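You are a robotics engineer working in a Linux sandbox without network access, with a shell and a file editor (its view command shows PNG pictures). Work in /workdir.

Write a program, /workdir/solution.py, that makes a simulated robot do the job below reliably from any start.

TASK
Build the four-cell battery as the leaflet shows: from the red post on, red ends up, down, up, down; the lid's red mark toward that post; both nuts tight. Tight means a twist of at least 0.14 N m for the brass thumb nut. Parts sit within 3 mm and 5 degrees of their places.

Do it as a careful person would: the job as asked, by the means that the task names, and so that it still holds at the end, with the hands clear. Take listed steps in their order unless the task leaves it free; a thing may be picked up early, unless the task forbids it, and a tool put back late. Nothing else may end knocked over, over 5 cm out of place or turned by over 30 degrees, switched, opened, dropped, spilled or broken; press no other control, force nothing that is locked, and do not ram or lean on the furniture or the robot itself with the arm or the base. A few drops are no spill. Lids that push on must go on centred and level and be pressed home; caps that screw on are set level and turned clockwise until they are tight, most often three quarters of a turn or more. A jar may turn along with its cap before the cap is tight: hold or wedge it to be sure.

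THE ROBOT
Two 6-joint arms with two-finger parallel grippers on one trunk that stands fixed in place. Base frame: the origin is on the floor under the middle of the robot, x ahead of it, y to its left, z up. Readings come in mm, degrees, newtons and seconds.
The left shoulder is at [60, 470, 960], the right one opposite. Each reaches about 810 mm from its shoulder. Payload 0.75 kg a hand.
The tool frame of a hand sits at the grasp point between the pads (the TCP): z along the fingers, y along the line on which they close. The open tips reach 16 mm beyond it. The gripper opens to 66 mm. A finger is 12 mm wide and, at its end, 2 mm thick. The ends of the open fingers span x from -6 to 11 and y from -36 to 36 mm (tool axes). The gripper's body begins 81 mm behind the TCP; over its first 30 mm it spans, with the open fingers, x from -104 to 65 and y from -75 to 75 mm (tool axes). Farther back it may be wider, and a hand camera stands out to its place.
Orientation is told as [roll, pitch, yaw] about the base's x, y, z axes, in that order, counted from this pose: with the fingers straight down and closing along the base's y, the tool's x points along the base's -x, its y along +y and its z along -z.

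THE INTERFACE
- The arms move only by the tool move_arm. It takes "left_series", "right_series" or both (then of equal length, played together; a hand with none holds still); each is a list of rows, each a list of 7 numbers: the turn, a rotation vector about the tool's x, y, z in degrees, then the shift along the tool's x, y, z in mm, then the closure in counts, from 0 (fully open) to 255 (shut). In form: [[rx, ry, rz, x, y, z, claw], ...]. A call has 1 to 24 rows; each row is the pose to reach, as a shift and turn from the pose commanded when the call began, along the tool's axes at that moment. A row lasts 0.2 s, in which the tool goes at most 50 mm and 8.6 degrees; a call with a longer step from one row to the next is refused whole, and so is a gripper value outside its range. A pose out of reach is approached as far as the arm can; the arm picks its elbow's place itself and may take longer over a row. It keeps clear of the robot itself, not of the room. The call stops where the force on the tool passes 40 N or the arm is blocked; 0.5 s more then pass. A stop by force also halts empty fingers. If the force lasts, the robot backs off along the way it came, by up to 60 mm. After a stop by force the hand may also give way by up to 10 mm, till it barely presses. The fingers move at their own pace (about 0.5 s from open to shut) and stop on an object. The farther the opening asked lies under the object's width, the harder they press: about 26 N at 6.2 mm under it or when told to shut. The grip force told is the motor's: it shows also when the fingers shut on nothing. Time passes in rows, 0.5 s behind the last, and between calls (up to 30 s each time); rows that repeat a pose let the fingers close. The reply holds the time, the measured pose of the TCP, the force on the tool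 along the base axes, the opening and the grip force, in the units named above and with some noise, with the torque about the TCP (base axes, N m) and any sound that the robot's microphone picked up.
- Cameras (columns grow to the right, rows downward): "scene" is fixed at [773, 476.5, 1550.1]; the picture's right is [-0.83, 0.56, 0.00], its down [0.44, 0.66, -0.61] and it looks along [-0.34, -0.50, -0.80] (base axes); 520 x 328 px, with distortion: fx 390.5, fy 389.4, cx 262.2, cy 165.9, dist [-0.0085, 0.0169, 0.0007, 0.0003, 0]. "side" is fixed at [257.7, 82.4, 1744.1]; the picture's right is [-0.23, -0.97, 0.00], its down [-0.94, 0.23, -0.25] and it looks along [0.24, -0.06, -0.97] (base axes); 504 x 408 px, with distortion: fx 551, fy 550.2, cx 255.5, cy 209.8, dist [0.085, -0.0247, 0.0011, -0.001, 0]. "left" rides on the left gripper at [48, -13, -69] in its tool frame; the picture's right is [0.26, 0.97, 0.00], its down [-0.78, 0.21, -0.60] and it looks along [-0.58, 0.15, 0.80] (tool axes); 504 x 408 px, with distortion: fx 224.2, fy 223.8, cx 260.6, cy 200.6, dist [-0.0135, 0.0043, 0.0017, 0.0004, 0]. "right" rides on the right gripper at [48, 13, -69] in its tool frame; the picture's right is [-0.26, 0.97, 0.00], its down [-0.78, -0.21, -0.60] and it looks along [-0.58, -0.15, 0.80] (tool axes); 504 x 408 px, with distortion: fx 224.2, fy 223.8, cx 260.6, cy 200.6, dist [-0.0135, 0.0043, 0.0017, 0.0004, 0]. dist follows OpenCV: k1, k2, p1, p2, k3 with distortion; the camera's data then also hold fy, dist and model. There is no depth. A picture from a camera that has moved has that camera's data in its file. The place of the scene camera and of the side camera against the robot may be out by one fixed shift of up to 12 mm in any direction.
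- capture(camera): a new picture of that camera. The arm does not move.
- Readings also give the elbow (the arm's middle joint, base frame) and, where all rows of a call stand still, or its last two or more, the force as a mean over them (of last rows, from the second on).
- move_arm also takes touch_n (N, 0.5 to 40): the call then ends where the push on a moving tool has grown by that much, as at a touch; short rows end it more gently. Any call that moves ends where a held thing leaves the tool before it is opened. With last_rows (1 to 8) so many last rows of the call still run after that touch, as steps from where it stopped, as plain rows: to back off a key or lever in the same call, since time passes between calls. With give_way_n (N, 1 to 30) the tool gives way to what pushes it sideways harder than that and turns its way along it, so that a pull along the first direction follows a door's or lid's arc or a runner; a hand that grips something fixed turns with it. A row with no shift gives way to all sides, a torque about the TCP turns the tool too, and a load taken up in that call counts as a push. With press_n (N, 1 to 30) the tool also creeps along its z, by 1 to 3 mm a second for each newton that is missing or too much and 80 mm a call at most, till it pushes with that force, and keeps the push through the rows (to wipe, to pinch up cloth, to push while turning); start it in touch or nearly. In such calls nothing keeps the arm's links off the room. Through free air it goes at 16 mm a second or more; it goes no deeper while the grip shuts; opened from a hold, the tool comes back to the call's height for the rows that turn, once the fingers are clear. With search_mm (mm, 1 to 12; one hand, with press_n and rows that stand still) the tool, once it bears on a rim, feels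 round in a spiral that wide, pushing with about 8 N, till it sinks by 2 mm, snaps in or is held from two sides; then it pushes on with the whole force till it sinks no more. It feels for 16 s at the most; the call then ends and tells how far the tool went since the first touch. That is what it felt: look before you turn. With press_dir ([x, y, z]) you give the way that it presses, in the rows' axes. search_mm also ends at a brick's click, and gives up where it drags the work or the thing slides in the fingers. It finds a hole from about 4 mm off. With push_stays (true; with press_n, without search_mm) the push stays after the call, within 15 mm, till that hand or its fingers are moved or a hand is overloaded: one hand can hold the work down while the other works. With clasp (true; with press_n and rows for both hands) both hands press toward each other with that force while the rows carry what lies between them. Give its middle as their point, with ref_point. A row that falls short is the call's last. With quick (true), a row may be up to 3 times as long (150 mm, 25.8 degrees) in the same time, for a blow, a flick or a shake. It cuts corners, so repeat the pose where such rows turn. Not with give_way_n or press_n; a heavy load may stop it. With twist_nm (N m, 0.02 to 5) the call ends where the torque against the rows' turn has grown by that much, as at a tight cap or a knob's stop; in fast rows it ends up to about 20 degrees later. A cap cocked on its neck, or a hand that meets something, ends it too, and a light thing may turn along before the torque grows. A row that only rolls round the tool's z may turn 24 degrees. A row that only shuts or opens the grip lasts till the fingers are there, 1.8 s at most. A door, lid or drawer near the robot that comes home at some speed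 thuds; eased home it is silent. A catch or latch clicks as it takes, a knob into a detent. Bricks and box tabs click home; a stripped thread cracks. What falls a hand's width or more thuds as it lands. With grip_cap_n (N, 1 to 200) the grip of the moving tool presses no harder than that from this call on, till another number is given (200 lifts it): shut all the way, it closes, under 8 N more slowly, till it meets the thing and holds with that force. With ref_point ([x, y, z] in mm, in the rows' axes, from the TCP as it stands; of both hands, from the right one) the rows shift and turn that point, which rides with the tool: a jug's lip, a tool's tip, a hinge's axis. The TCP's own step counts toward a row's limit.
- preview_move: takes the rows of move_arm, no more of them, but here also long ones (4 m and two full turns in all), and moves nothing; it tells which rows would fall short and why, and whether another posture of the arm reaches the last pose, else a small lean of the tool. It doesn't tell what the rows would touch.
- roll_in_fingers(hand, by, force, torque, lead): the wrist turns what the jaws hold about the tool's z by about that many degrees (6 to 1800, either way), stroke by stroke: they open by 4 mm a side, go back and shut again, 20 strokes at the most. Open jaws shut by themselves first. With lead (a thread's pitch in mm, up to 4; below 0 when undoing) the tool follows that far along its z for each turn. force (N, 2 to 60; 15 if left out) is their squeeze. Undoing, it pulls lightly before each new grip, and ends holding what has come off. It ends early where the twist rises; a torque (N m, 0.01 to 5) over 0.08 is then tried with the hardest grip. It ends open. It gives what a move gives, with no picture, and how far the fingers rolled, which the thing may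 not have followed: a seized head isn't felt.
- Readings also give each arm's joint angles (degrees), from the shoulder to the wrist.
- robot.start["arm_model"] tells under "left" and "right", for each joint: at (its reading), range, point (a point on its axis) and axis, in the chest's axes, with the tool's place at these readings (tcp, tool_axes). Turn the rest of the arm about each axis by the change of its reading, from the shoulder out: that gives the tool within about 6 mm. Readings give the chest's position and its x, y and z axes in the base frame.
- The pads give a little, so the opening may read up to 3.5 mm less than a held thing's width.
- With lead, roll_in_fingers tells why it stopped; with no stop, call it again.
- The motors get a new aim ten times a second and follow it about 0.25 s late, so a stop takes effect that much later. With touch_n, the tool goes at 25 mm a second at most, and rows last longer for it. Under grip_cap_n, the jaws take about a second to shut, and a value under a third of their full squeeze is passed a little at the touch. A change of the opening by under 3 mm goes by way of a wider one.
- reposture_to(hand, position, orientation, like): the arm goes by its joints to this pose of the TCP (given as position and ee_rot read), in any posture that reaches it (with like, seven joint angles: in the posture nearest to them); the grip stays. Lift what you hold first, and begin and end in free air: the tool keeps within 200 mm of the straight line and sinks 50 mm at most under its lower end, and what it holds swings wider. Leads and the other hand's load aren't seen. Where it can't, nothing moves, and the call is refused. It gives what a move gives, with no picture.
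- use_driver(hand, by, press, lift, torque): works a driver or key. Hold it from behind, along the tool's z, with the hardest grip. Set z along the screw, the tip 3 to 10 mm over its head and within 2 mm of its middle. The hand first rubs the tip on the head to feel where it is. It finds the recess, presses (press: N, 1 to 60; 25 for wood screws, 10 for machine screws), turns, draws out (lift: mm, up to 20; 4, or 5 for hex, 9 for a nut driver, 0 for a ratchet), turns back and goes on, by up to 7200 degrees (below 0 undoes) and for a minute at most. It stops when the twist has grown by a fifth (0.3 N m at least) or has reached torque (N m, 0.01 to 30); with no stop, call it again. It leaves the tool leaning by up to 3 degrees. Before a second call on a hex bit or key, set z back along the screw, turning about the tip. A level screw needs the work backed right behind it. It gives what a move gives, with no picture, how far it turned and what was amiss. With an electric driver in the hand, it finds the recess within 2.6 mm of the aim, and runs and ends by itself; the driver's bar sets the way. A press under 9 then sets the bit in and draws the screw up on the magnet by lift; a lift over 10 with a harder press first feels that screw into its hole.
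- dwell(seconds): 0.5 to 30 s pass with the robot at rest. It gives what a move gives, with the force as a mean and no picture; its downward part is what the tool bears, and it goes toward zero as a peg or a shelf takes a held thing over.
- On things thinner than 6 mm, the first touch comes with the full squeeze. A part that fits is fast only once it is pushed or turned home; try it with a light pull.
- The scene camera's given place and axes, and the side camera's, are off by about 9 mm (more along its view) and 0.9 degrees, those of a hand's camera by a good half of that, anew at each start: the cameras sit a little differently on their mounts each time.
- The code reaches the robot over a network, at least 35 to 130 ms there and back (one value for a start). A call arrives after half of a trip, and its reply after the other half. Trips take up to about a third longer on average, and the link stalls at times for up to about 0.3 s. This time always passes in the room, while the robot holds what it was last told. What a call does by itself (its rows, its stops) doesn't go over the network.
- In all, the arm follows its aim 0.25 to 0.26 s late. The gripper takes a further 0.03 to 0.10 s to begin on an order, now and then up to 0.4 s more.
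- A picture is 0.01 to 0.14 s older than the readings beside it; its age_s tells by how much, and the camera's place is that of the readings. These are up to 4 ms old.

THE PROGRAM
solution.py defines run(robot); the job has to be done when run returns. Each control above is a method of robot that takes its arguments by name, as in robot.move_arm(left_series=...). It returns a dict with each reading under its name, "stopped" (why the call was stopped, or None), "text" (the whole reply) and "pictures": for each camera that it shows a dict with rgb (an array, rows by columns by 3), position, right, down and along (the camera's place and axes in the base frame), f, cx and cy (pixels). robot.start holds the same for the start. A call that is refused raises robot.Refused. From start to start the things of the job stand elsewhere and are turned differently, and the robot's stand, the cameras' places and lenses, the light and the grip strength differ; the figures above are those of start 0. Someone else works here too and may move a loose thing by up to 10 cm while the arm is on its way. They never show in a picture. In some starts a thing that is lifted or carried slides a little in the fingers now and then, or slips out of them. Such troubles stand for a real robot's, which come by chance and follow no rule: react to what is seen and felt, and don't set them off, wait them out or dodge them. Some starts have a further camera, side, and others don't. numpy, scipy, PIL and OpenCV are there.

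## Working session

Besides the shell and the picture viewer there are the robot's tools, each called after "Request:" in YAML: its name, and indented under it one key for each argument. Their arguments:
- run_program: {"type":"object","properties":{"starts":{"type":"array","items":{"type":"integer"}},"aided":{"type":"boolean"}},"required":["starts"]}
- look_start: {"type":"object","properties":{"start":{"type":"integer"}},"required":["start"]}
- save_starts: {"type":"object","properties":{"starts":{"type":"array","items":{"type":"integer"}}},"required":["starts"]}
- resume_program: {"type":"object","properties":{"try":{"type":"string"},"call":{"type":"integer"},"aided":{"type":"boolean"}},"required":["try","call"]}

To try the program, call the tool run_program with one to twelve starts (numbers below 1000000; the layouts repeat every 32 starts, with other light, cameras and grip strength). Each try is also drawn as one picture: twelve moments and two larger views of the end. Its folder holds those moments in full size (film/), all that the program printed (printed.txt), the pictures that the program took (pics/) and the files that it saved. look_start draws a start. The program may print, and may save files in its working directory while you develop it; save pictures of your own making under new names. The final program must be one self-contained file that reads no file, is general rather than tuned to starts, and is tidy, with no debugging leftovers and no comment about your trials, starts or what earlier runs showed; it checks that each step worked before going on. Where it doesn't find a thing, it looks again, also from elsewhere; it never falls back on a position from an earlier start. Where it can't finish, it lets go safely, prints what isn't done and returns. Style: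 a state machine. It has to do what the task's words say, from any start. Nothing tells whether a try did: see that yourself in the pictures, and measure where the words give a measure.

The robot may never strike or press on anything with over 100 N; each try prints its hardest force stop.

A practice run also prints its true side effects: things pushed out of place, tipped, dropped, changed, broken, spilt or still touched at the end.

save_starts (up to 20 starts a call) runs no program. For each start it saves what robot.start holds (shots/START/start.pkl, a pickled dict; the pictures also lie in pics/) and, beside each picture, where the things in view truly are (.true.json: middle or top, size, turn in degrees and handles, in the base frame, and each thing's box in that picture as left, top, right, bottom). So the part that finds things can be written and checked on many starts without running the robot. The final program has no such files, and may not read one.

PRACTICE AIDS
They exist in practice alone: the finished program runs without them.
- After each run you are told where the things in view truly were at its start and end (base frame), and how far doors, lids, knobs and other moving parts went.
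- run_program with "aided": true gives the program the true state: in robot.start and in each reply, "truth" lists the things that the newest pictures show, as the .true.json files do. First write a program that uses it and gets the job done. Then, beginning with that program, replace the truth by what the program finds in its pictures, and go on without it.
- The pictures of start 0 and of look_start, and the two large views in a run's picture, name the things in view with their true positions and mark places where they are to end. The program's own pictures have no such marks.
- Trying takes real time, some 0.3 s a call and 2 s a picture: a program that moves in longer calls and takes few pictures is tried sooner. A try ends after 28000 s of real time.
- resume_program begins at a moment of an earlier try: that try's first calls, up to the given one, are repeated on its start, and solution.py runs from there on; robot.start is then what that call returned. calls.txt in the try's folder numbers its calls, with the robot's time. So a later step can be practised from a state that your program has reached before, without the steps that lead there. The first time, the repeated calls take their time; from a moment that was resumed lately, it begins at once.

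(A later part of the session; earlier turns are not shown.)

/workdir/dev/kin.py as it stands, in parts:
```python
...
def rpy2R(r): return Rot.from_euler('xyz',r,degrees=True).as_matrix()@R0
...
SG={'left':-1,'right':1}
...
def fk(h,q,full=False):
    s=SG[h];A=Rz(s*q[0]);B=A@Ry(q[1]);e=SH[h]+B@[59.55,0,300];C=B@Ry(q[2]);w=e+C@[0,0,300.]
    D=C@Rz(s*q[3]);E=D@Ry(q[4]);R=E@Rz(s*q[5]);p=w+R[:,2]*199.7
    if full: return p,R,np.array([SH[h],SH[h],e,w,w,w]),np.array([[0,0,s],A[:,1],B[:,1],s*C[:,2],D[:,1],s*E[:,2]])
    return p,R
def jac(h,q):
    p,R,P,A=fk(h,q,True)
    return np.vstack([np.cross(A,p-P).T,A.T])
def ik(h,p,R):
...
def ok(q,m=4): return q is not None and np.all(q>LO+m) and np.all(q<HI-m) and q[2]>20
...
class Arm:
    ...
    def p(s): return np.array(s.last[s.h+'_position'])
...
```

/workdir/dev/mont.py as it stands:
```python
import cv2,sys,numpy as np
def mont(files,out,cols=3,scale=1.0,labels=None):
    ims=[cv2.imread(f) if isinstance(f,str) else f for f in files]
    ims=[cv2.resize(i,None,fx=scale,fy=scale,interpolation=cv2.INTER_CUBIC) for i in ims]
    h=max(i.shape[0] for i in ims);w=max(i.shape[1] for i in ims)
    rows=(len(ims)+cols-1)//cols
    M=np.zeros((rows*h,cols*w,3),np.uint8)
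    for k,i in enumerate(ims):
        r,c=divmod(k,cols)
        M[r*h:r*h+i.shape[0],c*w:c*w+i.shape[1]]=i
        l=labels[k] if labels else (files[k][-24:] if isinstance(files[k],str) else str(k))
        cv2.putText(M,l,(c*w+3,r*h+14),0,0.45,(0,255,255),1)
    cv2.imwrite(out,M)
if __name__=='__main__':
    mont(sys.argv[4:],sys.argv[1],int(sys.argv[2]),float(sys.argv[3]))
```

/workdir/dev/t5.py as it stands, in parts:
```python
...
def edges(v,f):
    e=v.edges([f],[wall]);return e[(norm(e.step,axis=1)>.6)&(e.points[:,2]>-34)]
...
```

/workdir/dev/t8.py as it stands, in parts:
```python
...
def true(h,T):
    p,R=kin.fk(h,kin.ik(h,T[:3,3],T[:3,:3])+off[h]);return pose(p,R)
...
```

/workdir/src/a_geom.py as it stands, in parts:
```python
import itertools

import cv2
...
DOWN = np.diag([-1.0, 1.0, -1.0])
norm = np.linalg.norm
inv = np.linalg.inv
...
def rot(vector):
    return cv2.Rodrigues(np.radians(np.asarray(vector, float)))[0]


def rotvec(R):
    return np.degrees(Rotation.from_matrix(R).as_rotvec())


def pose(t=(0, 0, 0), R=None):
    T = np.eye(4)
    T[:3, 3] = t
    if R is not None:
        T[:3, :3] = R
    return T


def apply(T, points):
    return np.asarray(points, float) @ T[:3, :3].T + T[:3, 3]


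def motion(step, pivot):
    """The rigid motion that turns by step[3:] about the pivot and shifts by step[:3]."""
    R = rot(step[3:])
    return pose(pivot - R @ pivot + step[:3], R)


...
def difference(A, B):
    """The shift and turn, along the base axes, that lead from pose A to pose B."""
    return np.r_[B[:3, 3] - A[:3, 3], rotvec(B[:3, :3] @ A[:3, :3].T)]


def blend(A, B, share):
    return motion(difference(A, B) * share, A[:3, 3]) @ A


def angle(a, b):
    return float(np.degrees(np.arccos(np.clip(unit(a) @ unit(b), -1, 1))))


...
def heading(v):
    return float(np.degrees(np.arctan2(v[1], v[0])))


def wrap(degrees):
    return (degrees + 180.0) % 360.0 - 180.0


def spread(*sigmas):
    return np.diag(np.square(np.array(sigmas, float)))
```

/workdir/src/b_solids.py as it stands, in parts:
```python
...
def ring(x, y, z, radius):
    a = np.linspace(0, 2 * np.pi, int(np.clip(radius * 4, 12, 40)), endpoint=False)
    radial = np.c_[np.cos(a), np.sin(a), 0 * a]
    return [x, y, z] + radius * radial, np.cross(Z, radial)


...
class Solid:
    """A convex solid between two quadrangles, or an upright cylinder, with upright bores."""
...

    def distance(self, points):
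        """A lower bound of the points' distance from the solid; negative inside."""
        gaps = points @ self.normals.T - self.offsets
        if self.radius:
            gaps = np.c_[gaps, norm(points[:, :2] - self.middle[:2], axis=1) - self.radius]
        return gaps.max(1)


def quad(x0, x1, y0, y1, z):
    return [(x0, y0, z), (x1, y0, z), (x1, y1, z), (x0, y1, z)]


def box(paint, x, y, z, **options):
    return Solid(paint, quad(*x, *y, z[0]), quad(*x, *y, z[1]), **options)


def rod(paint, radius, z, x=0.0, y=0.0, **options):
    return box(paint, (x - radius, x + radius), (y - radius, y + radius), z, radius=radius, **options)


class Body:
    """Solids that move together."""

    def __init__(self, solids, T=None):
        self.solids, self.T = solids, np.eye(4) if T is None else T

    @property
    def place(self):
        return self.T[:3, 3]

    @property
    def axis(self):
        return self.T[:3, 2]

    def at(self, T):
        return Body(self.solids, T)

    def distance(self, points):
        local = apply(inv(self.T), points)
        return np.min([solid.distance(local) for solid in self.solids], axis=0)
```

View /workdir/pics/c.png

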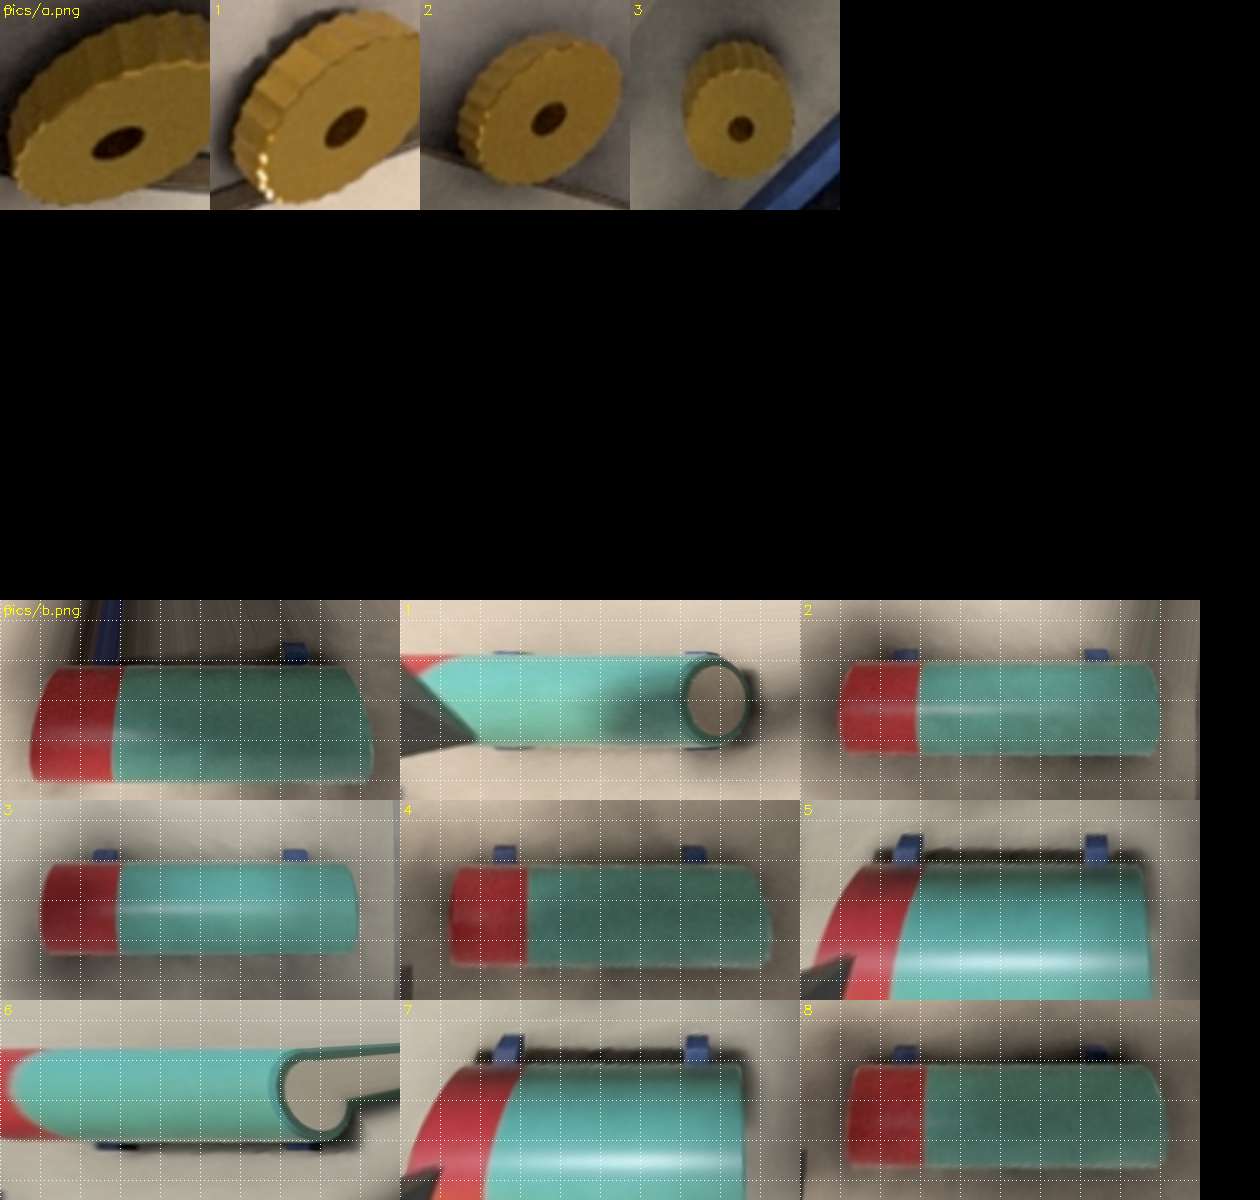

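```bash
cd /workdir && ls runs/*/*.pkl && cat > dev/t10.py <<'E'
import sys;sys.path.insert(0,'dev')
from kin import *
import glob
np.set_printoptions(precision=2,suppress=True,linewidth=170)
for f in glob.glob('runs/*/log.pkl'):
  L=pickle.load(open(f,'rb'))
  for h in SG:
    A=[];B=[]
    for e in L:
        if e['kind']!='move' or e['h']!=h: continue
        r=e['r'];q=ik(h,np.array(r[h+'_position']),rpy2R(r[h+'_ee_rot']));qc=ik(h,e['cp'],e['cR'])
        if q is None or qc is None or not ok(qc) or abs(qc-q).max()>4 or q[4]<15: continue
        J=jac(h,q);F=np.array(r.get(h+'_mean force',r[h+'_force']));T=np.array(r[h+'_wrist_torque'])
        A.append(qc-q);B.append(J[:3].T@F/1000+J[3:].T@T)
    if len(A)<10: continue
    A=np.array(A);B=np.array(B)
    print(f,h,len(A))
    print('  kp Nm/rad',np.array([np.degrees(-np.polyfit(A[:,j],B[:,j],1)[0]) for j in range(6)]),'corr',np.array([np.corrcoef(A[:,j],B[:,j])[0,1] for j in range(6)]))
    print('  lag pct',np.percentile(A,5,axis=0),np.percentile(A,95,axis=0),'tau',np.percentile(B,5,axis=0),np.percentile(B,95,axis=0))
E
python3 dev/t10.py; cat dev/fr.py | head -30
```

```text
runs/003_start1/log.pkl
runs/004_start4/log.pkl
runs/004_start7/log.pkl
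runs/005_start7/log.pkl
runs/006_start24/log.pkl
runs/005_start7/log.pkl right 175
  kp Nm/rad [16.42 84.95 94.7   0.42 53.84  1.11] corr [-0.1  -0.87 -0.52 -0.02 -0.55 -0.18]
  lag pct [-0.2  -1.53 -0.24 -0.8  -0.74 -0.43] [ 0.2   0.29  0.74  0.13 -0.04  0.66] tau [-0.44 -1.24 -1.29 -0.14 -0.62 -0.06] [0.56 1.85 1.5  0.13 0.7  0.05]
runs/006_start24/log.pkl left 17
  kp Nm/rad [ -9.21  33.22 100.25   2.76  85.43  -3.18] corr [ 0.09 -0.75 -0.56 -0.24 -0.6   0.6 ]
  lag pct [-0.14 -1.61 -0.28 -0.22 -0.76 -0.67] [0.29 0.35 0.8  0.69 0.08 0.36] tau [-0.44 -0.34 -1.48 -0.11 -0.83 -0.08] [0.3  1.46 1.67 0.12 1.09 0.03]
runs/006_start24/log.pkl right 20
  kp Nm/rad [ 10.91   5.01 110.17   0.57  -9.45  -0.99] corr [-0.1  -0.1  -0.71 -0.03  0.06  0.26]
  lag pct [-0.45 -1.25 -1.06 -1.44 -0.35 -0.12] [ 0.26  0.52  0.64 -0.17  0.63  1.07] tau [-0.58 -0.34 -1.66 -0.17 -0.99 -0.05] [1.   1.32 2.54 0.19 1.54 0.05]
runs/004_start4/log.pkl left 70
  kp Nm/rad [11.64  6.14 15.77  5.93 28.83 -0.19] corr [-0.11 -0.08 -0.15 -0.26 -0.21  0.02]
  lag pct [-0.24 -1.34 -0.7  -0.41 -1.08 -0.38] [0.22 0.63 1.62 0.43 0.52 0.36] tau [-0.53 -0.84 -1.94 -0.21 -1.56 -0.06] [0.52 1.47 2.26 0.14 1.85 0.05]
runs/004_start4/log.pkl right 70
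  kp Nm/rad [10.98 33.45 47.01  9.95 17.8  -1.02] corr [-0.08 -0.56 -0.3  -0.36 -0.16  0.17]
  lag pct [-0.19 -1.42 -0.35 -0.44 -0.78 -0.49] [0.25 0.24 0.81 0.5  0.38 0.37] tau [-0.51 -0.63 -1.62 -0.17 -1.2  -0.04] [0.6  1.14 1.54 0.29 0.84 0.05]
import sys;sys.path.insert(0,'/workdir/dev')
from kin import *
np.set_printoptions(precision=2,suppress=True,linewidth=170)
def plot(panels,out,cols=3,W=420,Hh=260):
    ims=[]
    for title,series in panels:
        im=np.full((Hh,W,3),255,np.uint8)
        X=np.concatenate([s[0] for s in series]);Y=np.concatenate([s[1] for s in series])
        x0,x1,y0,y1=X.min(),X.max()+1e-9,Y.min(),Y.max()+1e-9
        f=lambda x,y:(int(10+(x-x0)/(x1-x0)*(W-20)),int(Hh-10-(y-y0)/(y1-y0)*(Hh-35)))
        cv2.line(im,f(x0,0),f(x1,0),(200,200,200));cv2.line(im,f(0,y0),f(0,y1),(200,200,200))
        for s,c in zip(series,[(255,0,0),(0,0,255),(0,160,0),(0,0,0),(200,0,200),(0,200,200)]):
            for x,y in zip(*s[:2]): cv2.circle(im,f(x,y),2,c,-1)
        cv2.putText(im,f'{title} x[{x0:.2f},{x1:.2f}] y[{y0:.2f},{y1:.2f}]',(4,14),0,.42,(0,0,0));ims.append(im)
    while len(ims)%cols: ims.append(ims[0]*0)
    cv2.imwrite(out,np.vstack([np.hstack(ims[i:i+cols]) for i in range(0,len(ims),cols)]))
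if __name__=='__main__':
  D={}
  for run in ('004_start7','004_start4'):
    log=pickle.load(open(f'runs/{run}/log.pkl','rb'))
    for h in SG:
        M=[e for e in log if e['kind']=='move' and e['h']==h]
        qc=np.array([ik(h,e['cp'],e['cR']) for e in M]);q=np.array([ik(h,np.array(e['r'][h+'_position']),rpy2R(e['r'][h+'_ee_rot'])) for e in M])
        D[run,h]=(qc,q,M)
  P=[]
  for j in range(6):
    P.append((f'j{j} dq vs qc-q',[(np.clip(np.diff(q[:,j]),-1.5,1.5),(qc-q)[1:,j]) for qc,q,M in D.values()]))
  plot(P,'pics/a.png',W=600,Hh=380)
  qc,q,M=D['004_start7','right']
  for i in range(4,19):Traceback (most recent call last):
  File "/workdir/dev/t10.py", line 10, in <module>
    if e['kind']!='move' or e['h']!=h: continue
       ~^^^^^^^^
KeyError: 'kind'
```

```bash
cd /workdir && python3 - <<'E'
import re
s=open('src/b_solids.py').read()
i=s.index('    def distance(self, points):\n        """A lower bound')
j=s.index('def quad(')
s=s[:i].rstrip()+'''

    def hull(self):
        """Fourteen planes that bound the solid, and points along its edges."""
        planes, points = np.c_[self.normals, -self.offsets], [self.curves[0][::2]]
        if self.radius:
            rim = ring(0, 0, 0, 1.0)[0]
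            planes = np.r_[planes, np.c_[rim, -rim @ self.middle - self.radius]]
            for foot in (self.middle + self.radius * rim) * (1, 1, 0):
                points.append(line(foot + self.bottom * Z, foot + self.top * Z)[0][::3])
        else:
            points.append(self.corners)
        return np.resize(planes, (14, 4)), np.vstack(points)


'''+s[j:]
i=s.index('class Body:')
s=s[:i]+'''def mirrored(*makers):
    return [make(sign) for make in makers for sign in (1, -1)]


class Body:
    """Solids that move together."""

    def __init__(self, solids):
        self.solids, self.T = solids, np.eye(4)
        planes, points = zip(*(solid.hull() for solid in solids))
        self.planes, points = np.array(planes), np.vstack(points)
        self.points = points[np.unique(np.floor(points / 2.5) @ (1, 1e3, 1e6), return_index=True)[1]]
        self.points = np.vstack([self.points] + [solid.corners for solid in solids if not solid.radius])

    @property
    def place(self):
        return self.T[:3, 3]

    @property
    def axis(self):
        return self.T[:3, 2]

    def at(self, T):
        body = copy.copy(self)
        body.T = T
        return body


class Cluster:
    """Bodies taken together, to measure how close they come to another cluster."""

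    def __init__(self, bodies):
        self.planes = np.vstack([body.planes @ inv(body.T) for body in bodies])
        self.points = np.vstack([apply(body.T, body.points) for body in bodies])
        self.balls = np.array([np.r_[apply(b.T, s.middle), s.reach] for b in bodies for s in b.solids])

    def clearance(self, T, other, limit):
        """The gap, up to the limit, between this cluster moved by T and the other."""
        least = limit
        for a, b, move in ((self, other, T), (other, self, inv(T))):
            planes = b.planes @ move
            rough = (planes[..., :3] @ a.balls[:, :3].T + planes[..., 3:]).max(1) - a.balls[:, 3]
            for faces, ball in zip(planes[rough.min(1) < least], b.balls[rough.min(1) < least]):
                least = min(least, (faces[:, :3] @ a.points.T + faces[:, 3:]).max(0).min())
        return least
'''
open('src/b_solids.py','w').write(s)
s=open('src/a_geom.py').read()
s=s.replace('import itertools\n','import copy\nimport functools\nimport itertools\n')
s=s.replace('''def rotvec(R):''','''def about(axis, degrees):
    """Turns about the x, y or z axis (0, 1 or 2), one for each angle."""
    a = np.radians(degrees)
    i, j = (axis + 1) % 3, (axis + 2) % 3
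    R = np.zeros(np.shape(a) + (3, 3))
    R[..., axis, axis], R[..., i, i], R[..., j, j] = 1, np.cos(a), np.cos(a)
    R[..., j, i], R[..., i, j] = np.sin(a), -np.sin(a)
    return R


def rotvec(R):''')
s=s.replace('''def pose(t=(0, 0, 0), R=None):
    T = np.eye(4)
    T[:3, 3] = t
    if R is not None:
        T[:3, :3] = R
    return T
''','''def pose(t=(0, 0, 0), R=np.eye(3)):
    T = np.zeros(np.shape(R)[:-2] + (4, 4))
    T[..., :3, :3], T[..., :3, 3], T[..., 3, 3] = R, t, 1
    return T
''')
open('src/a_geom.py','w').write(s)
E
cat > src/d_parts.py <<'E'
# ----------------------------------------------------------------------------
# The things of the job. The bench frame lies on the board under the middle of
# the holder, with y toward the red post.
# ----------------------------------------------------------------------------
POCKETS = (36.75, 12.25, -12.25, -36.75)
POSTS = (61.0, -61.0)
TABLE_TOP, HOLDER_TOP, PIN_TOP = -9.0, 16.8, 95.5
CELL_SEAT, SPACER_SEAT, LID_SEAT, NUT_SEAT = 38.0, 63.0, 67.0, 91.0
CELL_HOLES = [(0, y, 11.0, -50) for y in POCKETS]
POST_HOLES = [(0, y, 2.65, -50) for y in POSTS]

TABLE = Body([box("table", (-130, 500), (-700, 700), (-45, TABLE_TOP), edges=False)])
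BOARD = Body([box("cream", (-85, 65), (-290, 290), (TABLE_TOP, 0))])
HOLDER = Body(
    [box("black", (-16, 16), (-72, 72), (0, HOLDER_TOP), bores=[(0, y, 11.0, 3) for y in POCKETS]),
     rod("red", 5.7, (HOLDER_TOP, 59), y=POSTS[0]), rod("black", 5.7, (HOLDER_TOP, 59), y=POSTS[1])]
    + mirrored(lambda s: box("blue", (s * 16.3, s * 22.4), (-78.4, 78.4), (0, 7.3)),
               lambda s: box("blue", (-16.3, 16.3), (s * 72.4, s * 78.4), (0, 7.3)),
               lambda s: rod("steel", 2.3, (59, 88.8), y=s * POSTS[0]),
               lambda s: rod("steel", 1.55, (88.8, PIN_TOP), y=s * POSTS[0])))
CHOCKS = Body([box("blue", (x - 12.5, x + 12.5), (y - 3, y + 3), (0, 4), edges=False)
               for x in (-45, 15) for y in (111, 159, 216, 264)])
LEAFLET = Body([Solid("paper", quad(72, 270, -186, 335, TABLE_TOP), quad(218, 230, -186, 335, 258), edges=False)])
TRANSMITTER = Body([box("black", (-70, 200), (325, 560), (TABLE_TOP, 80), edges=False)])
SCENERY = [TABLE, BOARD, HOLDER, CHOCKS, LEAFLET, TRANSMITTER]

PINCH = np.array([3.6, 0.0, 11.0])
MOUNTS = dict(left=pose([48, -13, -69], rot([-31.16, -23.98, 72.44])),
              right=pose([48, 13, -69], rot([-25.66, -33.37, 100.8])))


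@functools.lru_cache(maxsize=None)
def hand_body(side, opening):
    """The gripper with its cameras and wrist, in the tool frame."""
    def section(sign, x0, x1, y0, y1, z):
        return quad(x0, x1, sign * (opening / 2 + y0), sign * (opening / 2 + y1), z)

    tip, knuckle = (-1.3, 8.5, 0.1, 1.7, 16), (-20.5, 19.2, 5.3, 25.7, -38)
    heel, root = (-26, 36, 6, 32, -58), (-26, 30, 6, 32, -81)
    camera = MOUNTS[side][1, 3]
    return Body(mirrored(lambda s: Solid("finger", section(s, *knuckle), section(s, *tip)),
                         lambda s: Solid("finger", section(s, *heel), section(s, *knuckle), edges=False),
                         lambda s: Solid("finger", section(s, *root), section(s, *heel), edges=False))
                + [box("finger", *spans, edges=False) for spans in (
                    ((-30, 35), (-75, 75), (-111, -81)), ((-108, -30), (-25, 25), (-150, -98)),
                    ((38, 65), (camera - 13, camera + 13), (-92, -62)), ((-36, 36), (-45, 45), (-235, -111)))])


class Kind:
    """A sort of part: its body, the ways to hold it and the turns that leave it the same."""

    def __init__(self, name, solids, width, grips, turns):
        self.name, self.body, self.width, self.turns = name, Body(solids), width, pose(R=turns)
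        self.round = len(turns) > 4
        self.cluster = Cluster([self.body])
        self.grips, self.flaws = [], []
        for (point, lean, depth, flaw), side in itertools.product(grips, (90, -90)):
            tool = about(0, -lean) @ about(2, side) @ DOWN
            self.grips.append(pose(point, tool) @ pose(-PINCH + depth * Z))
            self.flaws.append(flaw)
        self.grips, self.flaws = np.array(self.grips), np.array(self.flaws)


ALL_ROUND = about(2, np.arange(0, 360, 7.5))
BAR_LEANS = range(-55, 56, 5)
CELL = Kind("cell", [rod("teal", 10.2, (-35, 18)), rod("red", 10.2, (18, 35))], 21.0,
            [((0, 0, z), lean, depth, 0.6 - 0.15 * depth + 0.3 * (abs(z) > 24))
             for z in (-26, -20, -10, 0, 10, 20, 26) for lean in range(20, 161, 5) for depth in (0, 4)],
            ALL_ROUND)
SPACER = Kind("spacer", [box("white", (-16, 16), (-72, 72), (-4, 4), bores=CELL_HOLES + POST_HOLES)], 32.0,
              [((0, y, z), lean, 0, abs(y) / 25 + 0.15 * z)
               for y in (-48, -30, -15, 0, 15, 30, 48) for lean in BAR_LEANS for z in (2, 3, 4)],
              about(2, [0, 180]))
LID = Kind("lid", [box("grey", (-16, 16), (-72, 72), (6, 15), bores=POST_HOLES),
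                   box("red", (-15.5, 15.5), (21.7, 47.2), (15, 15.2)),
                   box("black", (-7.7, 7.7), (-13, 13), (15, 19.7)),
                   box("orange", (-3.8, 3.8), (-8, 8), (19.7, 29.4))]
           + mirrored(lambda s: box("grey", (-16, 16), (s * 52.5, s * 72), (0, 6))), 32.0,
           [((0, y, 10.5), lean, 0, abs(y) / 25) for y in (-48, -30, -15, 0, 15, 30, 48) for lean in BAR_LEANS],
           about(2, [0]))
NUT = Kind("nut", [rod("brass", 10.8, (-5, 5), bores=[(0, 0, 2.5, -50)]), rod("brass", 5.0, (-9, -5))], 22.0,
           [((0, 0, z), lean, 0, 0.1 * abs(z)) for z in (-2.5, 0, 2.5) for lean in range(0, 181, 5)],
           ALL_ROUND)


E
cat > src/e_arm.py <<'E'
# ----------------------------------------------------------------------------
# The arms. Their readings are off by joint offsets, and their cameras by a
# shift on the mount; both are learnt from the pictures, with the bench's place.
# ----------------------------------------------------------------------------
SIDES = ("left", "right")
SHOULDERS = dict(left=np.array([60.0, 470.0, 960.0]), right=np.array([60.0, -470.0, 960.0]))
UPPER_ARM, FOREARM, WRIST = np.array([59.55, 0.0, 300.0]), 300.0, 199.7
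JOINT_LOW = np.array([-150.0, -80.0, 25.0, -165.0, 12.0, -168.0])
JOINT_HIGH = np.array([150.0, 67.5, 165.0, 165.0, 120.0, 168.0])
JOINT_EASE = np.array([20.0, 20.0, 20.0, 40.0, 15.0, 30.0])
FULL_OPENING = 66.0


class Trouble(Exception):
    """A step did not work out."""


def forward(side, q):
    """The tool's pose in the base frame for joint angles, or for a stack of them."""
    q = np.moveaxis(np.asarray(q, float), -1, 0)
    upper = about(2, q[0]) @ about(1, q[1])
    fore = upper @ about(1, q[2])
    R = fore @ about(2, q[3]) @ about(1, q[4]) @ about(2, q[5])
    return pose(SHOULDERS[side] + upper @ UPPER_ARM + FOREARM * fore[..., 2] + WRIST * R[..., 2], R)


def inverse(side, T):
    """The joint angles for a pose, or a stack of them; the arm stretches toward what is too far."""
    R = T[..., :3, :3]
    x, y, z = np.moveaxis(T[..., :3, 3] - WRIST * R[..., 2] - SHOULDERS[side], -1, 0)
    upper, crank = norm(UPPER_ARM), np.arctan2(UPPER_ARM[0], UPPER_ARM[2])
    bend = np.arccos(np.clip((x * x + y * y + z * z - upper ** 2 - FOREARM ** 2) / (2 * upper * FOREARM), -1, 1))
    rise = np.arctan2(np.hypot(x, y), z) - np.arctan2(FOREARM * np.sin(bend), upper + FOREARM * np.cos(bend))
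    q = np.degrees([np.arctan2(y, x), rise - crank, bend + crank])
    M = about(1, -q[1] - q[2]) @ about(2, -q[0]) @ R
    wrist = [np.arctan2(M[..., 1, 2], M[..., 0, 2]), np.arccos(np.clip(M[..., 2, 2], -1, 1)),
             np.arctan2(M[..., 2, 1], -M[..., 2, 0])]
    return np.moveaxis(np.concatenate([q, np.degrees(wrist)]), 0, -1)


def strain(q):
    """How awkward a posture is: it grows toward the joints' limits and is endless beyond."""
    room = np.minimum(q - JOINT_LOW, JOINT_HIGH - q) / JOINT_EASE
    cost = (np.maximum(1 - room, 0) ** 2).sum(-1) + 0.3 * (np.abs(q[..., [3, 5]]) / 180).sum(-1)
    return np.where((room >= 0).all(-1), cost, np.inf)


class Calibration:
    """A Kalman filter of the bench's pose and of each arm's offsets, camera mount and play."""

    BENCH = slice(0, 4)
    OFFSETS = dict(left=slice(4, 10), right=slice(22, 28))
    MOUNT = dict(left=slice(10, 16), right=slice(28, 34))
    PLAY = dict(left=slice(16, 22), right=slice(34, 40))
    PLAY_SIGMAS = (0.7, 0.7, 0.7, 0.25, 0.25, 0.25)

    def __init__(self):
        arm = (0.8, 1.0, 1.2, 2.5, 2.5, 2.5) + (3.5, 3.5, 3.5, 0.35, 0.35, 0.35) + self.PLAY_SIGMAS
        self.state, self.covariance = np.zeros(40), spread(15, 15, 10, 2, *arm, *arm)

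    def bench(self, state=None):
        x, y, z, yaw = (self.state if state is None else state)[self.BENCH]
        return pose((x, y, z), about(2, yaw))

    def tool(self, side, q, state=None):
        """The tool's true pose in the bench frame at these readings."""
        state = self.state if state is None else state
        play = state[self.PLAY[side]]
        return (inv(self.bench(state)) @ forward(side, q + state[self.OFFSETS[side]])
                @ pose(play[:3], rot(play[3:])))

    def mount(self, side, state=None):
        error = (self.state if state is None else state)[self.MOUNT[side]]
        return motion(error, MOUNTS[side][:3, 3]) @ MOUNTS[side]

    def joints(self, side, T):
        """The readings at which the tool truly has this pose in the bench frame."""
        play = self.state[self.PLAY[side]]
        T = self.bench() @ T @ inv(pose(play[:3], rot(play[3:])))
        return inverse(side, T) - self.state[self.OFFSETS[side]]

    def forget_play(self, side):
        play = self.PLAY[side]
        self.state[play] = self.covariance[play] = self.covariance[:, play] = 0
        self.covariance[play, play] = spread(*self.PLAY_SIGMAS)

    def observe(self, view, camera, targets, others, pivot, least=0.4):
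        """Learn from a picture of targets in whose frame the camera has the pose camera(state)."""
        view.T = camera(self.state)
        at = pose(pivot)
        H = np.array([difference(at, view.T @ inv(camera(self.state + step)) @ at)
                      for step in np.eye(len(self.state)) * 0.01]).T / 0.01
        expected = H @ self.covariance @ H.T + np.eye(6) * 1e-4
        fit = view.fit(targets, others, pivot, expected)
        if fit.share > least and fit.count > 20:
            gain = self.covariance @ H.T @ inv(expected)
            self.state = self.state + gain @ difference(at, fit.move @ at)
            self.covariance = self.covariance - gain @ (expected - fit.covariance) @ gain.T
            view.T = camera(self.state)
        return fit


class Arm:
    """One arm, moved in the bench frame. Its commands allow for the joints' sag and friction."""

    def __init__(self, robot, side, calibration):
        self.robot, self.side, self.calibration = robot, side, calibration
        self.sag = np.array([0.0, -0.6, 0.25, 0.0, -0.3, 0.0])
        self.friction = np.array([0.15, 0.75, 0.45, 0.3, 0.3, 0.35])
        self.claw = 0
        self.read(robot.start)
        self.aim = self.q.copy()

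    def read(self, reply):
        turned = Rotation.from_euler("xyz", reply[self.side + "_ee_rot"], degrees=True).as_matrix()
        self.q = inverse(self.side, pose(reply[self.side + "_position"], turned @ DOWN))
        self.opening = reply[self.side + "_opening"]
        self.reply = reply

    @property
    def T(self):
        return self.calibration.tool(self.side, self.q)

    def tool(self, q):
        return self.calibration.tool(self.side, q)

    def joints(self, T):
        return self.calibration.joints(self.side, T)

    def hand(self, opening=None):
        return hand_body(self.side, round(2 * (self.opening if opening is None else opening)) / 2)

    def send(self, aims, **options):
        """Command these joint angles, one row each; tells whether the robot ran them all."""
        rows, last = [], self.aim
        for aim in aims:
            step = difference(forward(self.side, last), forward(self.side, aim))
            count = int(max(norm(step[:3]) / 46, norm(step[3:]) / 7.8)) + 1
            rows += [last + (aim - last) * (k + 1) / count for k in range(count)]
            last = aim
        for first in range(0, len(rows), 24):
            steps = inv(forward(self.side, self.aim)) @ forward(self.side, rows[first:first + 24])
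            series = [[*map(float, rotvec(T[:3, :3])), *map(float, T[:3, 3]), self.claw] for T in steps]
            self.read(self.robot.move_arm(**{self.side + "_series": series}, **options))
            self.aim = rows[first:first + 24][-1]
            if self.reply["stopped"]:
                self.aim = self.q + self.sag
                return False
        return True

    def follow(self, path, free=True):
        """Run through joint angles, one a row. A free move also tells the sag and the friction."""
        path = np.array(path)
        lead, aims = np.clip((self.aim - self.q - self.sag) / self.friction, -1, 1), []
        for before, q in zip([self.q, *path], path):
            lead = np.clip(lead + (q - before) / 0.04, -1, 1)
            aims.append(q + self.sag + self.friction * lead)
        start = self.q
        done = self.send(aims + aims[-1:])
        miss = path[-1] - self.q
        if done and free and np.abs(miss).max() < 2.0:
            moved = (np.abs(lead) == 1) & ((self.q - start) * lead > 0.3)
            self.sag += 0.3 * miss * moved
            self.friction = np.clip(self.friction + 0.2 * miss * lead * moved, 0.05, 1.5)
        return done

    def line(self, T, pace=4.0, start=None):
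        """Joint angles along the straight way to a pose, in steps of about pace."""
        start = self.T if start is None else start
        step = difference(start, T)
        count = int(max(norm(step[:3]), 3 * norm(step[3:])) / pace) + 1
        return self.joints(np.array([blend(start, T, (k + 1) / count) for k in range(count)]))

    def glide(self, T, pace=4.0, free=True):
        return self.follow(self.line(T, pace), free)

    def open_to(self, opening):
        self.claw = int(round(255 * (1 - np.clip(opening / FULL_OPENING, 0, 1))))
        return self.send([self.aim] * 3)


E
python3 - <<'E'
import sys;sys.path.insert(0,'/workdir/dev')
from lib import *
import kin
q=np.array([43.2,17.8,82.2,-20.1,81,43])
T=forward('right',q);p,R=kin.fk('right',q);print(T[:3,3]-p,abs(T[:3,:3]-R).max(),inverse('right',T),strain(q))
print(len(CELL.grips),len(SPACER.grips),len(LID.grips),len(NUT.grips));print(CELL.grips[8],LID.grips[0])
h=Cluster([hand_body('left',30)]);S=Cluster(SCENERY);print(len(h.points),len(S.points),len(S.planes))
T=pose([0,0,100],DOWN);t=time.time()
for i in range(100): c=h.clearance(T,S,10)
print(c,(time.time()-t)*10,'ms')
E
```

```text
[0. 0. 0.] 0.0 [ 43.2  17.8  82.2 -20.1  81.   43. ] 0.10516666666666667
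812 966 322 222
[[ -0.    -1.     0.     0.  ]
 [ -0.87   0.    -0.5    8.62]
 [  0.5   -0.    -0.87 -18.27]
 [  0.     0.     0.     1.  ]] [[ -0.    -1.     0.     0.  ]
 [ -0.57   0.     0.82 -54.95]
 [ -0.82   0.    -0.57  19.76]
 [  0.     0.     0.     1.  ]]
1677 3606 23
10 2.104334831237793 ms
```

```bash
cd /workdir && python3 - <<'E'
s=open('src/b_solids.py').read()
s=s.replace("[self.curves[0][::2]]","[self.curves[0][::2 if self.reach < 40 else 7]]")
s=s.replace('''            for faces, ball in zip(planes[rough.min(1) < least], b.balls[rough.min(1) < least]):
''','''            for faces in planes[rough.min(1) < least]:
''')
open('src/b_solids.py','w').write(s)
E
cat > src/f_plan.py <<'E'
# ----------------------------------------------------------------------------
# Planning: how to hold a part, where two hands meet, and the ways between.
# ----------------------------------------------------------------------------
BACK_OFF = 45.0
TAKE_GAP, LEAVE_GAP = 12.0, 7.0
WAY_MARGIN = 16.0


def backed(tool, distance=BACK_OFF):
    return tool @ pose(-distance * Z)


def raised(T, height):
    return pose(height * Z) @ T


def crowding(gap, least):
    """The cost of passing this close to something."""
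    return 2.0 * np.exp(-(gap - least) / 1.5) if gap > least else np.inf


class Site:
    """A pose of a part at which a hand is to take it or leave it, with what stands about."""

    def __init__(self, kind, T, obstacles, gap, rise, least):
        self.kind, self.T, self.rise, self.least = kind, T, rise, least
        self.opening = kind.width + gap
        self.obstacles, self.itself = Cluster(obstacles), Cluster([kind.body.at(T)])

    def strains(self, arm, grips):
        """For each grip and each like turn of the part: the tool's pose and the arm's strain."""
        tools = self.T @ self.kind.turns @ grips[:, None]
        stations = (tools, raised(tools, self.rise), backed(tools))
        return tools, np.max([strain(arm.joints(T)) for T in stations], axis=0)

    def cost(self, arm, tool):
        hand = hand_cluster(arm.side, self.opening)
        cost = crowding(hand.clearance(tool, self.obstacles, 8), self.least)
        if cost < np.inf and hand.clearance(tool, self.itself, 2) > 1:
            others = (backed(tool, 15), backed(tool, 30), backed(tool), raised(tool, self.rise / 2))
            gap = min(hand.clearance(T, self.obstacles, 8) for T in others)
            return max(cost, crowding(gap, self.least))
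        return np.inf

    def best(self, arm, grip, bound=np.inf):
        """The cost and the tool's pose of the best way to be here with this grip."""
        tools, strains = (a[0] for a in self.strains(arm, grip[None]))
        best = (np.inf, None)
        for k in np.argsort(strains):
            if strains[k] >= min(best[0], bound):
                break
            cost = strains[k] + self.cost(arm, tools[k])
            if cost < best[0]:
                best = (cost, tools[k])
        return best


def ranked(arm, sites, count, slack=2.0, choice=None):
    """The best grips that suit all the sites, as (cost, grip, the tool's pose at each site)."""
    kind = sites[0].kind
    bounds = kind.flaws + sum(site.strains(arm, kind.grips)[1].min(1) for site in sites)
    if choice is not None:
        bounds = np.where(choice, bounds, np.inf)
    found, limit = [], np.inf
    for k in np.argsort(bounds):
        if bounds[k] >= limit:
            break
        cost, tools = kind.flaws[k], []
        for site in sites:
            extra, tool = site.best(arm, kind.grips[k], limit - cost)
            cost, tools = cost + extra, tools + [tool]
            if cost >= limit:
                break
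        else:
            found = sorted(found + [(cost, kind.grips[k], tools)], key=lambda option: option[0])[:count]
            limit = min(found[0][0] + slack, found[-1][0] if len(found) == count else np.inf)
    return found


ATTITUDES = Rotation.random(1500, random_state=1).as_matrix()


def meeting(kind, giver, given, taker, taken, obstacles):
    """Where the giver best holds out a part for the taker: (cost, the giver's pose, the taker's grip)."""
    holding = hand_cluster(giver.side, kind.width + LEAVE_GAP)
    taking = hand_cluster(taker.side, kind.width + TAKE_GAP)
    spots = np.array([(x, y, z) for x in (-50, -90) for y in (-130, 0, 130) for z in (80, 120, 170)], float)
    risks = (spots[:, 2] - 80) / 60 + (-50 - spots[:, 0]) / 30
    parts = pose(spots[:, None], np.broadcast_to(ATTITUDES, (len(spots), *ATTITUDES.shape)))
    costs = risks[:, None] + np.maximum(*(strain(giver.joints(T)) for T in (parts @ given, backed(parts @ given))))
    parts, costs = parts[costs < 5], costs[costs < 5]
    best = (np.inf, None, None)
    for grip in kind.turns[::4 if kind.round else 1] @ taken:
        ways = [inv(backed(given, a)) @ backed(grip, b) for a, b in ((0, 0), (0, 20), (20, 0))]
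        apart = crowding(min(taking.clearance(T, holding, 14) for T in ways) / 2, 2.5)
        if apart == np.inf:
            continue
        totals = apart + costs + np.maximum(*(strain(taker.joints(T)) for T in (parts @ grip, backed(parts @ grip))))
        for k in np.argsort(totals)[:60]:
            if totals[k] >= best[0]:
                break
            tests = [(holding, parts[k] @ given), (taking, parts[k] @ grip), (kind.cluster, parts[k]),
                     (holding, backed(parts[k] @ given)), (taking, backed(parts[k] @ grip))]
            if all(cluster.clearance(T, obstacles, WAY_MARGIN) >= WAY_MARGIN for cluster, T in tests):
                best = (totals[k], parts[k] @ given, grip)
    return best


def span(arm, a, b):
    """About how far the hand's outer points travel between two postures."""
    step = difference(forward(arm.side, a), forward(arm.side, b))
    return norm(step[:3]) + 2.0 * norm(step[3:]) + 0.5 * np.abs(b - a).max()


def route(arm, goal, load, obstacles):
    """Postures through which the hand with its load gets to the goal clear of the obstacles."""
    def gap(q):
        return load.clearance(arm.tool(q), obstacles, WAY_MARGIN)

    def moved(q, shift):
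        return np.clip(arm.joints(pose(shift) @ arm.tool(q)), JOINT_LOW, JOINT_HIGH)

    def clear(a, b):
        for share in np.linspace(0, 1, int(span(arm, a, b) / 14) + 2)[1:]:
            q = a + (b - a) * share
            needed = min(WAY_MARGIN, *(room + 0.15 * span(arm, q, end) for end, room in ends))
            if gap(q) < needed - 1.5:
                return False
        return True

    ends = [(q, gap(q)) for q in (arm.q, goal)]
    shifts = [(0, 0, 0), (0, 0, 35), (0, 0, 70), (-30, 0, 70), (-20, 0, 120), (-70, 0, 180)]
    outs, ins = ([moved(q, s) if any(s) else q for s in shifts] + [moved(q, -60 * arm.tool(q)[:3, 2])]
                 for q in (arm.q, goal))
    ways = [[arm.q, a, b, goal] for a in outs for b in ins]
    ways += [[arm.q, a, moved((a + b) / 2, s), b, goal] for a, b in zip(outs, ins) for s in shifts[2:]]
    known = {}
    for way in sorted(ways, key=lambda way: sum(span(arm, a, b) for a, b in zip(way, way[1:]))):
        for a, b in zip(way, way[1:]):
            key = (id(a), id(b))
            if key not in known:
                known[key] = a is b or clear(a, b)
            if not known[key]:
                break
        else:
            return way
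    raise Trouble(f"the {arm.side} arm has no free way")


def paced(arm, way, pace):
    """Rows along a way: they gather speed, and slow down toward each corner."""
    rows = []
    for a, b in zip(way, way[1:]):
        if a is not b:
            count = int(span(arm, a, b) / pace) + 3
            share = np.arange(1, count + 1) / count
            rows += list(a + (b - a) * (0.5 * share + 0.25 * (1 - np.cos(np.pi * share)))[:, None])
    return rows


def vantages(arm, target, distance, elevation, azimuth=None):
    """Tool poses from which the hand's camera has the target in the clear, the best first."""
    grid = np.meshgrid(np.arange(0, 360, 15), np.arange(15, 86, 10), np.arange(0, 360, 20), (1.0, 1.25, 1.6))
    around, up, roll, stretch = (a.ravel() for a in grid)
    looking = about(2, around) @ about(1, -90 - up) @ about(2, roll)
    eyes = target - looking[..., 2] * (distance * stretch)[:, None]
    tools = pose(eyes, looking @ about(0, -24)) @ inv(arm.calibration.mount(arm.side))
    q = arm.joints(tools)
    costs = strain(q) + ((up - elevation) / 20) ** 2 + 3 * (stretch - 1) + np.abs(q - arm.q).max(1) / 200
    if azimuth is not None:
        costs += (wrap(around - azimuth) / 35) ** 2
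    order = np.argsort(costs)
    return tools[order[np.isfinite(costs[order])]]


E
python3 - <<'E'
s=open('/workdir/src/d_parts.py').read()
s=s.replace('''class Kind:''','''@functools.lru_cache(maxsize=None)
def hand_cluster(side, opening):
    return Cluster([hand_body(side, opening)])


class Kind:''')
open('/workdir/src/d_parts.py','w').write(s)
E
cat > dev/layouts.py <<'E'
from lib import *
def things(s):
    seen={}
    for f in glob.glob(f'/workdir/shots/{s%32}/pics/*.true.json'):
        for t in json.load(open(f))['things']: seen[(t['name'],tuple(t['centre']))]=t
    return [seen[k] for k in sorted(seen)]
def layout(s):
    T=things(s);H=np.array([t for t in T if t['name']=='cell holder'][0]['centre']);H[2]=758.8
    P=[]
    for t in T:
        c=np.array(t['centre'])-H
        if t['name']=='teal cell': P.append((CELL,pose(c,about(0,90))))
        if t['name']=='white spacer': P.append((SPACER,pose(c,about(2,t['yaw']+90)@about(1,-t['tilt']))))
        if t['name']=='grey contact lid': P.append((LID,pose((c[0],c[1],0),about(2,t['yaw']+90))))
        if t['name']=='brass thumb nut':
            R=about(1,-t['tilt']) if t['tilt']<80 else about(2,t['yaw'])@about(1,-t['tilt'])
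            P.append((NUT,pose(c+2*R[:,2],R)))
    return H,P
class Fake:
    def __init__(s,k): s.start=pickle.load(open(f'/workdir/shots/{k}/start.pkl','rb'))
def arms(s,H):
    cal=Calibration();cal.state[:3]=H;return cal,[Arm(Fake(s),h,cal) for h in SIDES]
def lean(T): return f'{angle(-T[:3,2],Z):.0f}@{heading(-T[:3,2]):.0f}'
E
cat > dev/p1.py <<'E'
from layouts import *
for s in map(int,sys.argv[1:]):
    H,P=layout(s);cal,A=arms(s,H);done=[];print('start',s,H)
    goals=[(CELL,pose((0,y,CELL_SEAT),about(0,180*(k%2))),22) for k,y in enumerate(POCKETS)]+[(SPACER,pose((0,0,SPACER_SEAT)),45),(LID,pose((0,0,LID_SEAT)),38)]+[(NUT,pose((0,y,NUT_SEAT)),22) for y in POSTS]
    for kind,T,rise in goals:
        t=time.time()
        i=min([i for i,p in enumerate(P) if p[0] is kind],key=lambda i:norm(P[i][1][:3,3]));_,T0=P.pop(i)
        O=SCENERY+done+[k.body.at(x) for k,x in P]
        pick=Site(kind,T0,O,TAKE_GAP,25,.3);place=Site(kind,T,O,LEAVE_GAP,rise,1.)
        out=''
        for a in A:
            for name,S in (('pick',[pick]),('place',[place]),('both',[pick,place])):
                r=ranked(a,S,1)
                out+=f' | {a.side[0]} {name} '+(f'{r[0][0]:.1f} '+' '.join(lean(x) for x in r[0][2])+(f' g{apply(r[0][1],PINCH)[1:].round().astype(int)}' if name=='place' else '') if r else '-')
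        print(f'{kind.name:6}',out,f'{time.time()-t:.0f}s');done.append(kind.body.at(T))
E
python3 dev/p1.py 1 10 31 2>&1 | cut -c1-220
```

```text
start 1 [485.  -90.  758.8]
cell    | l pick 1.0 25@90 | l place 0.4 40@105 g[-3 17] | l both - | r pick - | r place 0.1 20@-120 g[-1 16] | r both - 10s
cell    | l pick 0.8 10@90 | l place 1.0 55@90 g[ -3 -18] | l both 2.0 30@90 60@90 | r pick 1.5 30@-90 | r place 0.2 20@-98 g[ -1 -16] | r both - 13s
cell    | l pick 0.8 0@-180 | l place 1.4 60@90 g[-3 18] | l both 5.4 21@-110 70@90 | r pick - | r place 0.2 20@-98 g[-1 16] | r both - 7s
cell    | l pick 0.8 0@-180 | l place - | l both - | r pick 3.0 50@-96 | r place 0.2 20@-98 g[ -1 -16] | r both - 8s
spacer  | l pick - | l place 1.1 55@90 g[0 2] | l both - | r pick 1.0 0@-180 | r place 0.4 10@-90 g[0 2] | r both 1.2 0@-180 0@-180 1s
lid     | l pick - | l place 1.0 55@90 g[ 0 10] | l both - | r pick 0.2 0@-180 | r place 0.2 5@-90 g[ 0 10] | r both 0.4 5@-90 5@-90 0s
nut     | l pick 0.6 35@120 | l place 0.4 30@128 g[0 2] | l both 0.9 35@120 35@135 | r pick 0.2 0@-180 | r place 0.4 15@-135 g[0 2] | r both 0.5 20@-135 20@-135 6s
nut     | l pick 0.3 20@128 | l place 1.2 55@135 g[0 2] | l both 1.7 60@150 60@142 | r pick 0.2 5@-128 | r place 0.3 0@-180 g[0 0] | r both 0.4 5@-135 5@-143 7s
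start 10 [585.   10.  758.8]
cell    | l pick 1.6 30@90 | l place 0.6 45@105 g[-3 17] | l both - | r pick - | r place 1.2 50@-128 g[-3 17] | r both - 6s
cell    | l pick 1.0 15@90 | l place 2.2 45@98 g[ -3 -23] | l both 3.3 40@90 50@98 | r pick - | r place 4.1 40@-113 g[  0 -26] | r both - 12s
cell    | l pick 1.1 15@90 | l place 3.4 50@98 g[ 0 26] | l both - | r pick - | r place 1.2 60@-98 g[-3 18] | r both - 10s
cell    | l pick 0.8 0@-180 | l place - | l both - | r pick - | r place 0.8 45@-105 g[ -3 -17] | r both - 9s
spacer  | l pick - | l place 2.6 55@90 g[-30   2] | l both - | r pick 1.0 0@-180 | r place 3.3 55@-90 g[-48   2] | r both 5.1 50@-73 50@-90 1s
lid     | l pick - | l place 2.3 55@90 g[15 10] | l both - | r pick 1.1 35@-87 | r place 3.3 55@-90 g[-48  10] | r both - 0s
nut     | l pick 0.4 30@135 | l place 0.5 30@135 g[0 2] | l both 0.7 30@135 30@135 | r pick 0.6 35@-135 | r place 1.2 55@-128 g[0 2] | r both 1.8 55@-158 55@-128 3s
nut     | l pick 0.2 0@-180 | l place 0.8 50@135 g[0 2] | l both 1.2 50@-150 50@135 | r pick - | r place 0.4 35@-142 g[0 2] | r both - 2s
start 31 [ 535.  -140.   758.8]
cell    | l pick 2.1 40@90 | l place 2.0 60@112 g[-3 24] | l both - | r pick - | r place 0.1 20@-120 g[-1 16] | r both - 8s
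cell    | l pick 1.2 30@90 | l place - | l both - | r pick 1.5 25@-90 | r place 0.2 20@-98 g[ -1 -16] | r both - 7s
cell    | l pick 1.3 15@90 | l place - | l both - | r pick - | r place 0.2 20@-98 g[-1 16] | r both - 4s
cell    | l pick 0.9 5@90 | l place - | l both - | r pick 2.9 50@-96 | r place 0.2 20@-90 g[ -1 -16] | r both - 5s
spacer  | l pick - | l place - | l both - | r pick 1.0 0@-180 | r place 0.5 15@-90 g[0 2] | r both 1.3 5@-90 5@-90 2s
lid     | l pick - | l place - | l both - | r pick 0.2 0@-180 | r place 0.3 10@-90 g[ 0 11] | r both 0.5 5@-90 5@-90 0s
nut     | l pick 1.0 10@131 | l place 0.7 50@120 g[0 2] | l both - | r pick 1.1 10@-124 | r place 0.4 15@-143 g[0 2] | r both - 6s
nut     | l pick 0.3 15@-180 | l place - | l both - | r pick 1.0 40@-180 | r place 0.3 0@-180 g[0 0] | r both 1.1 40@-180 0@-180 6s
```

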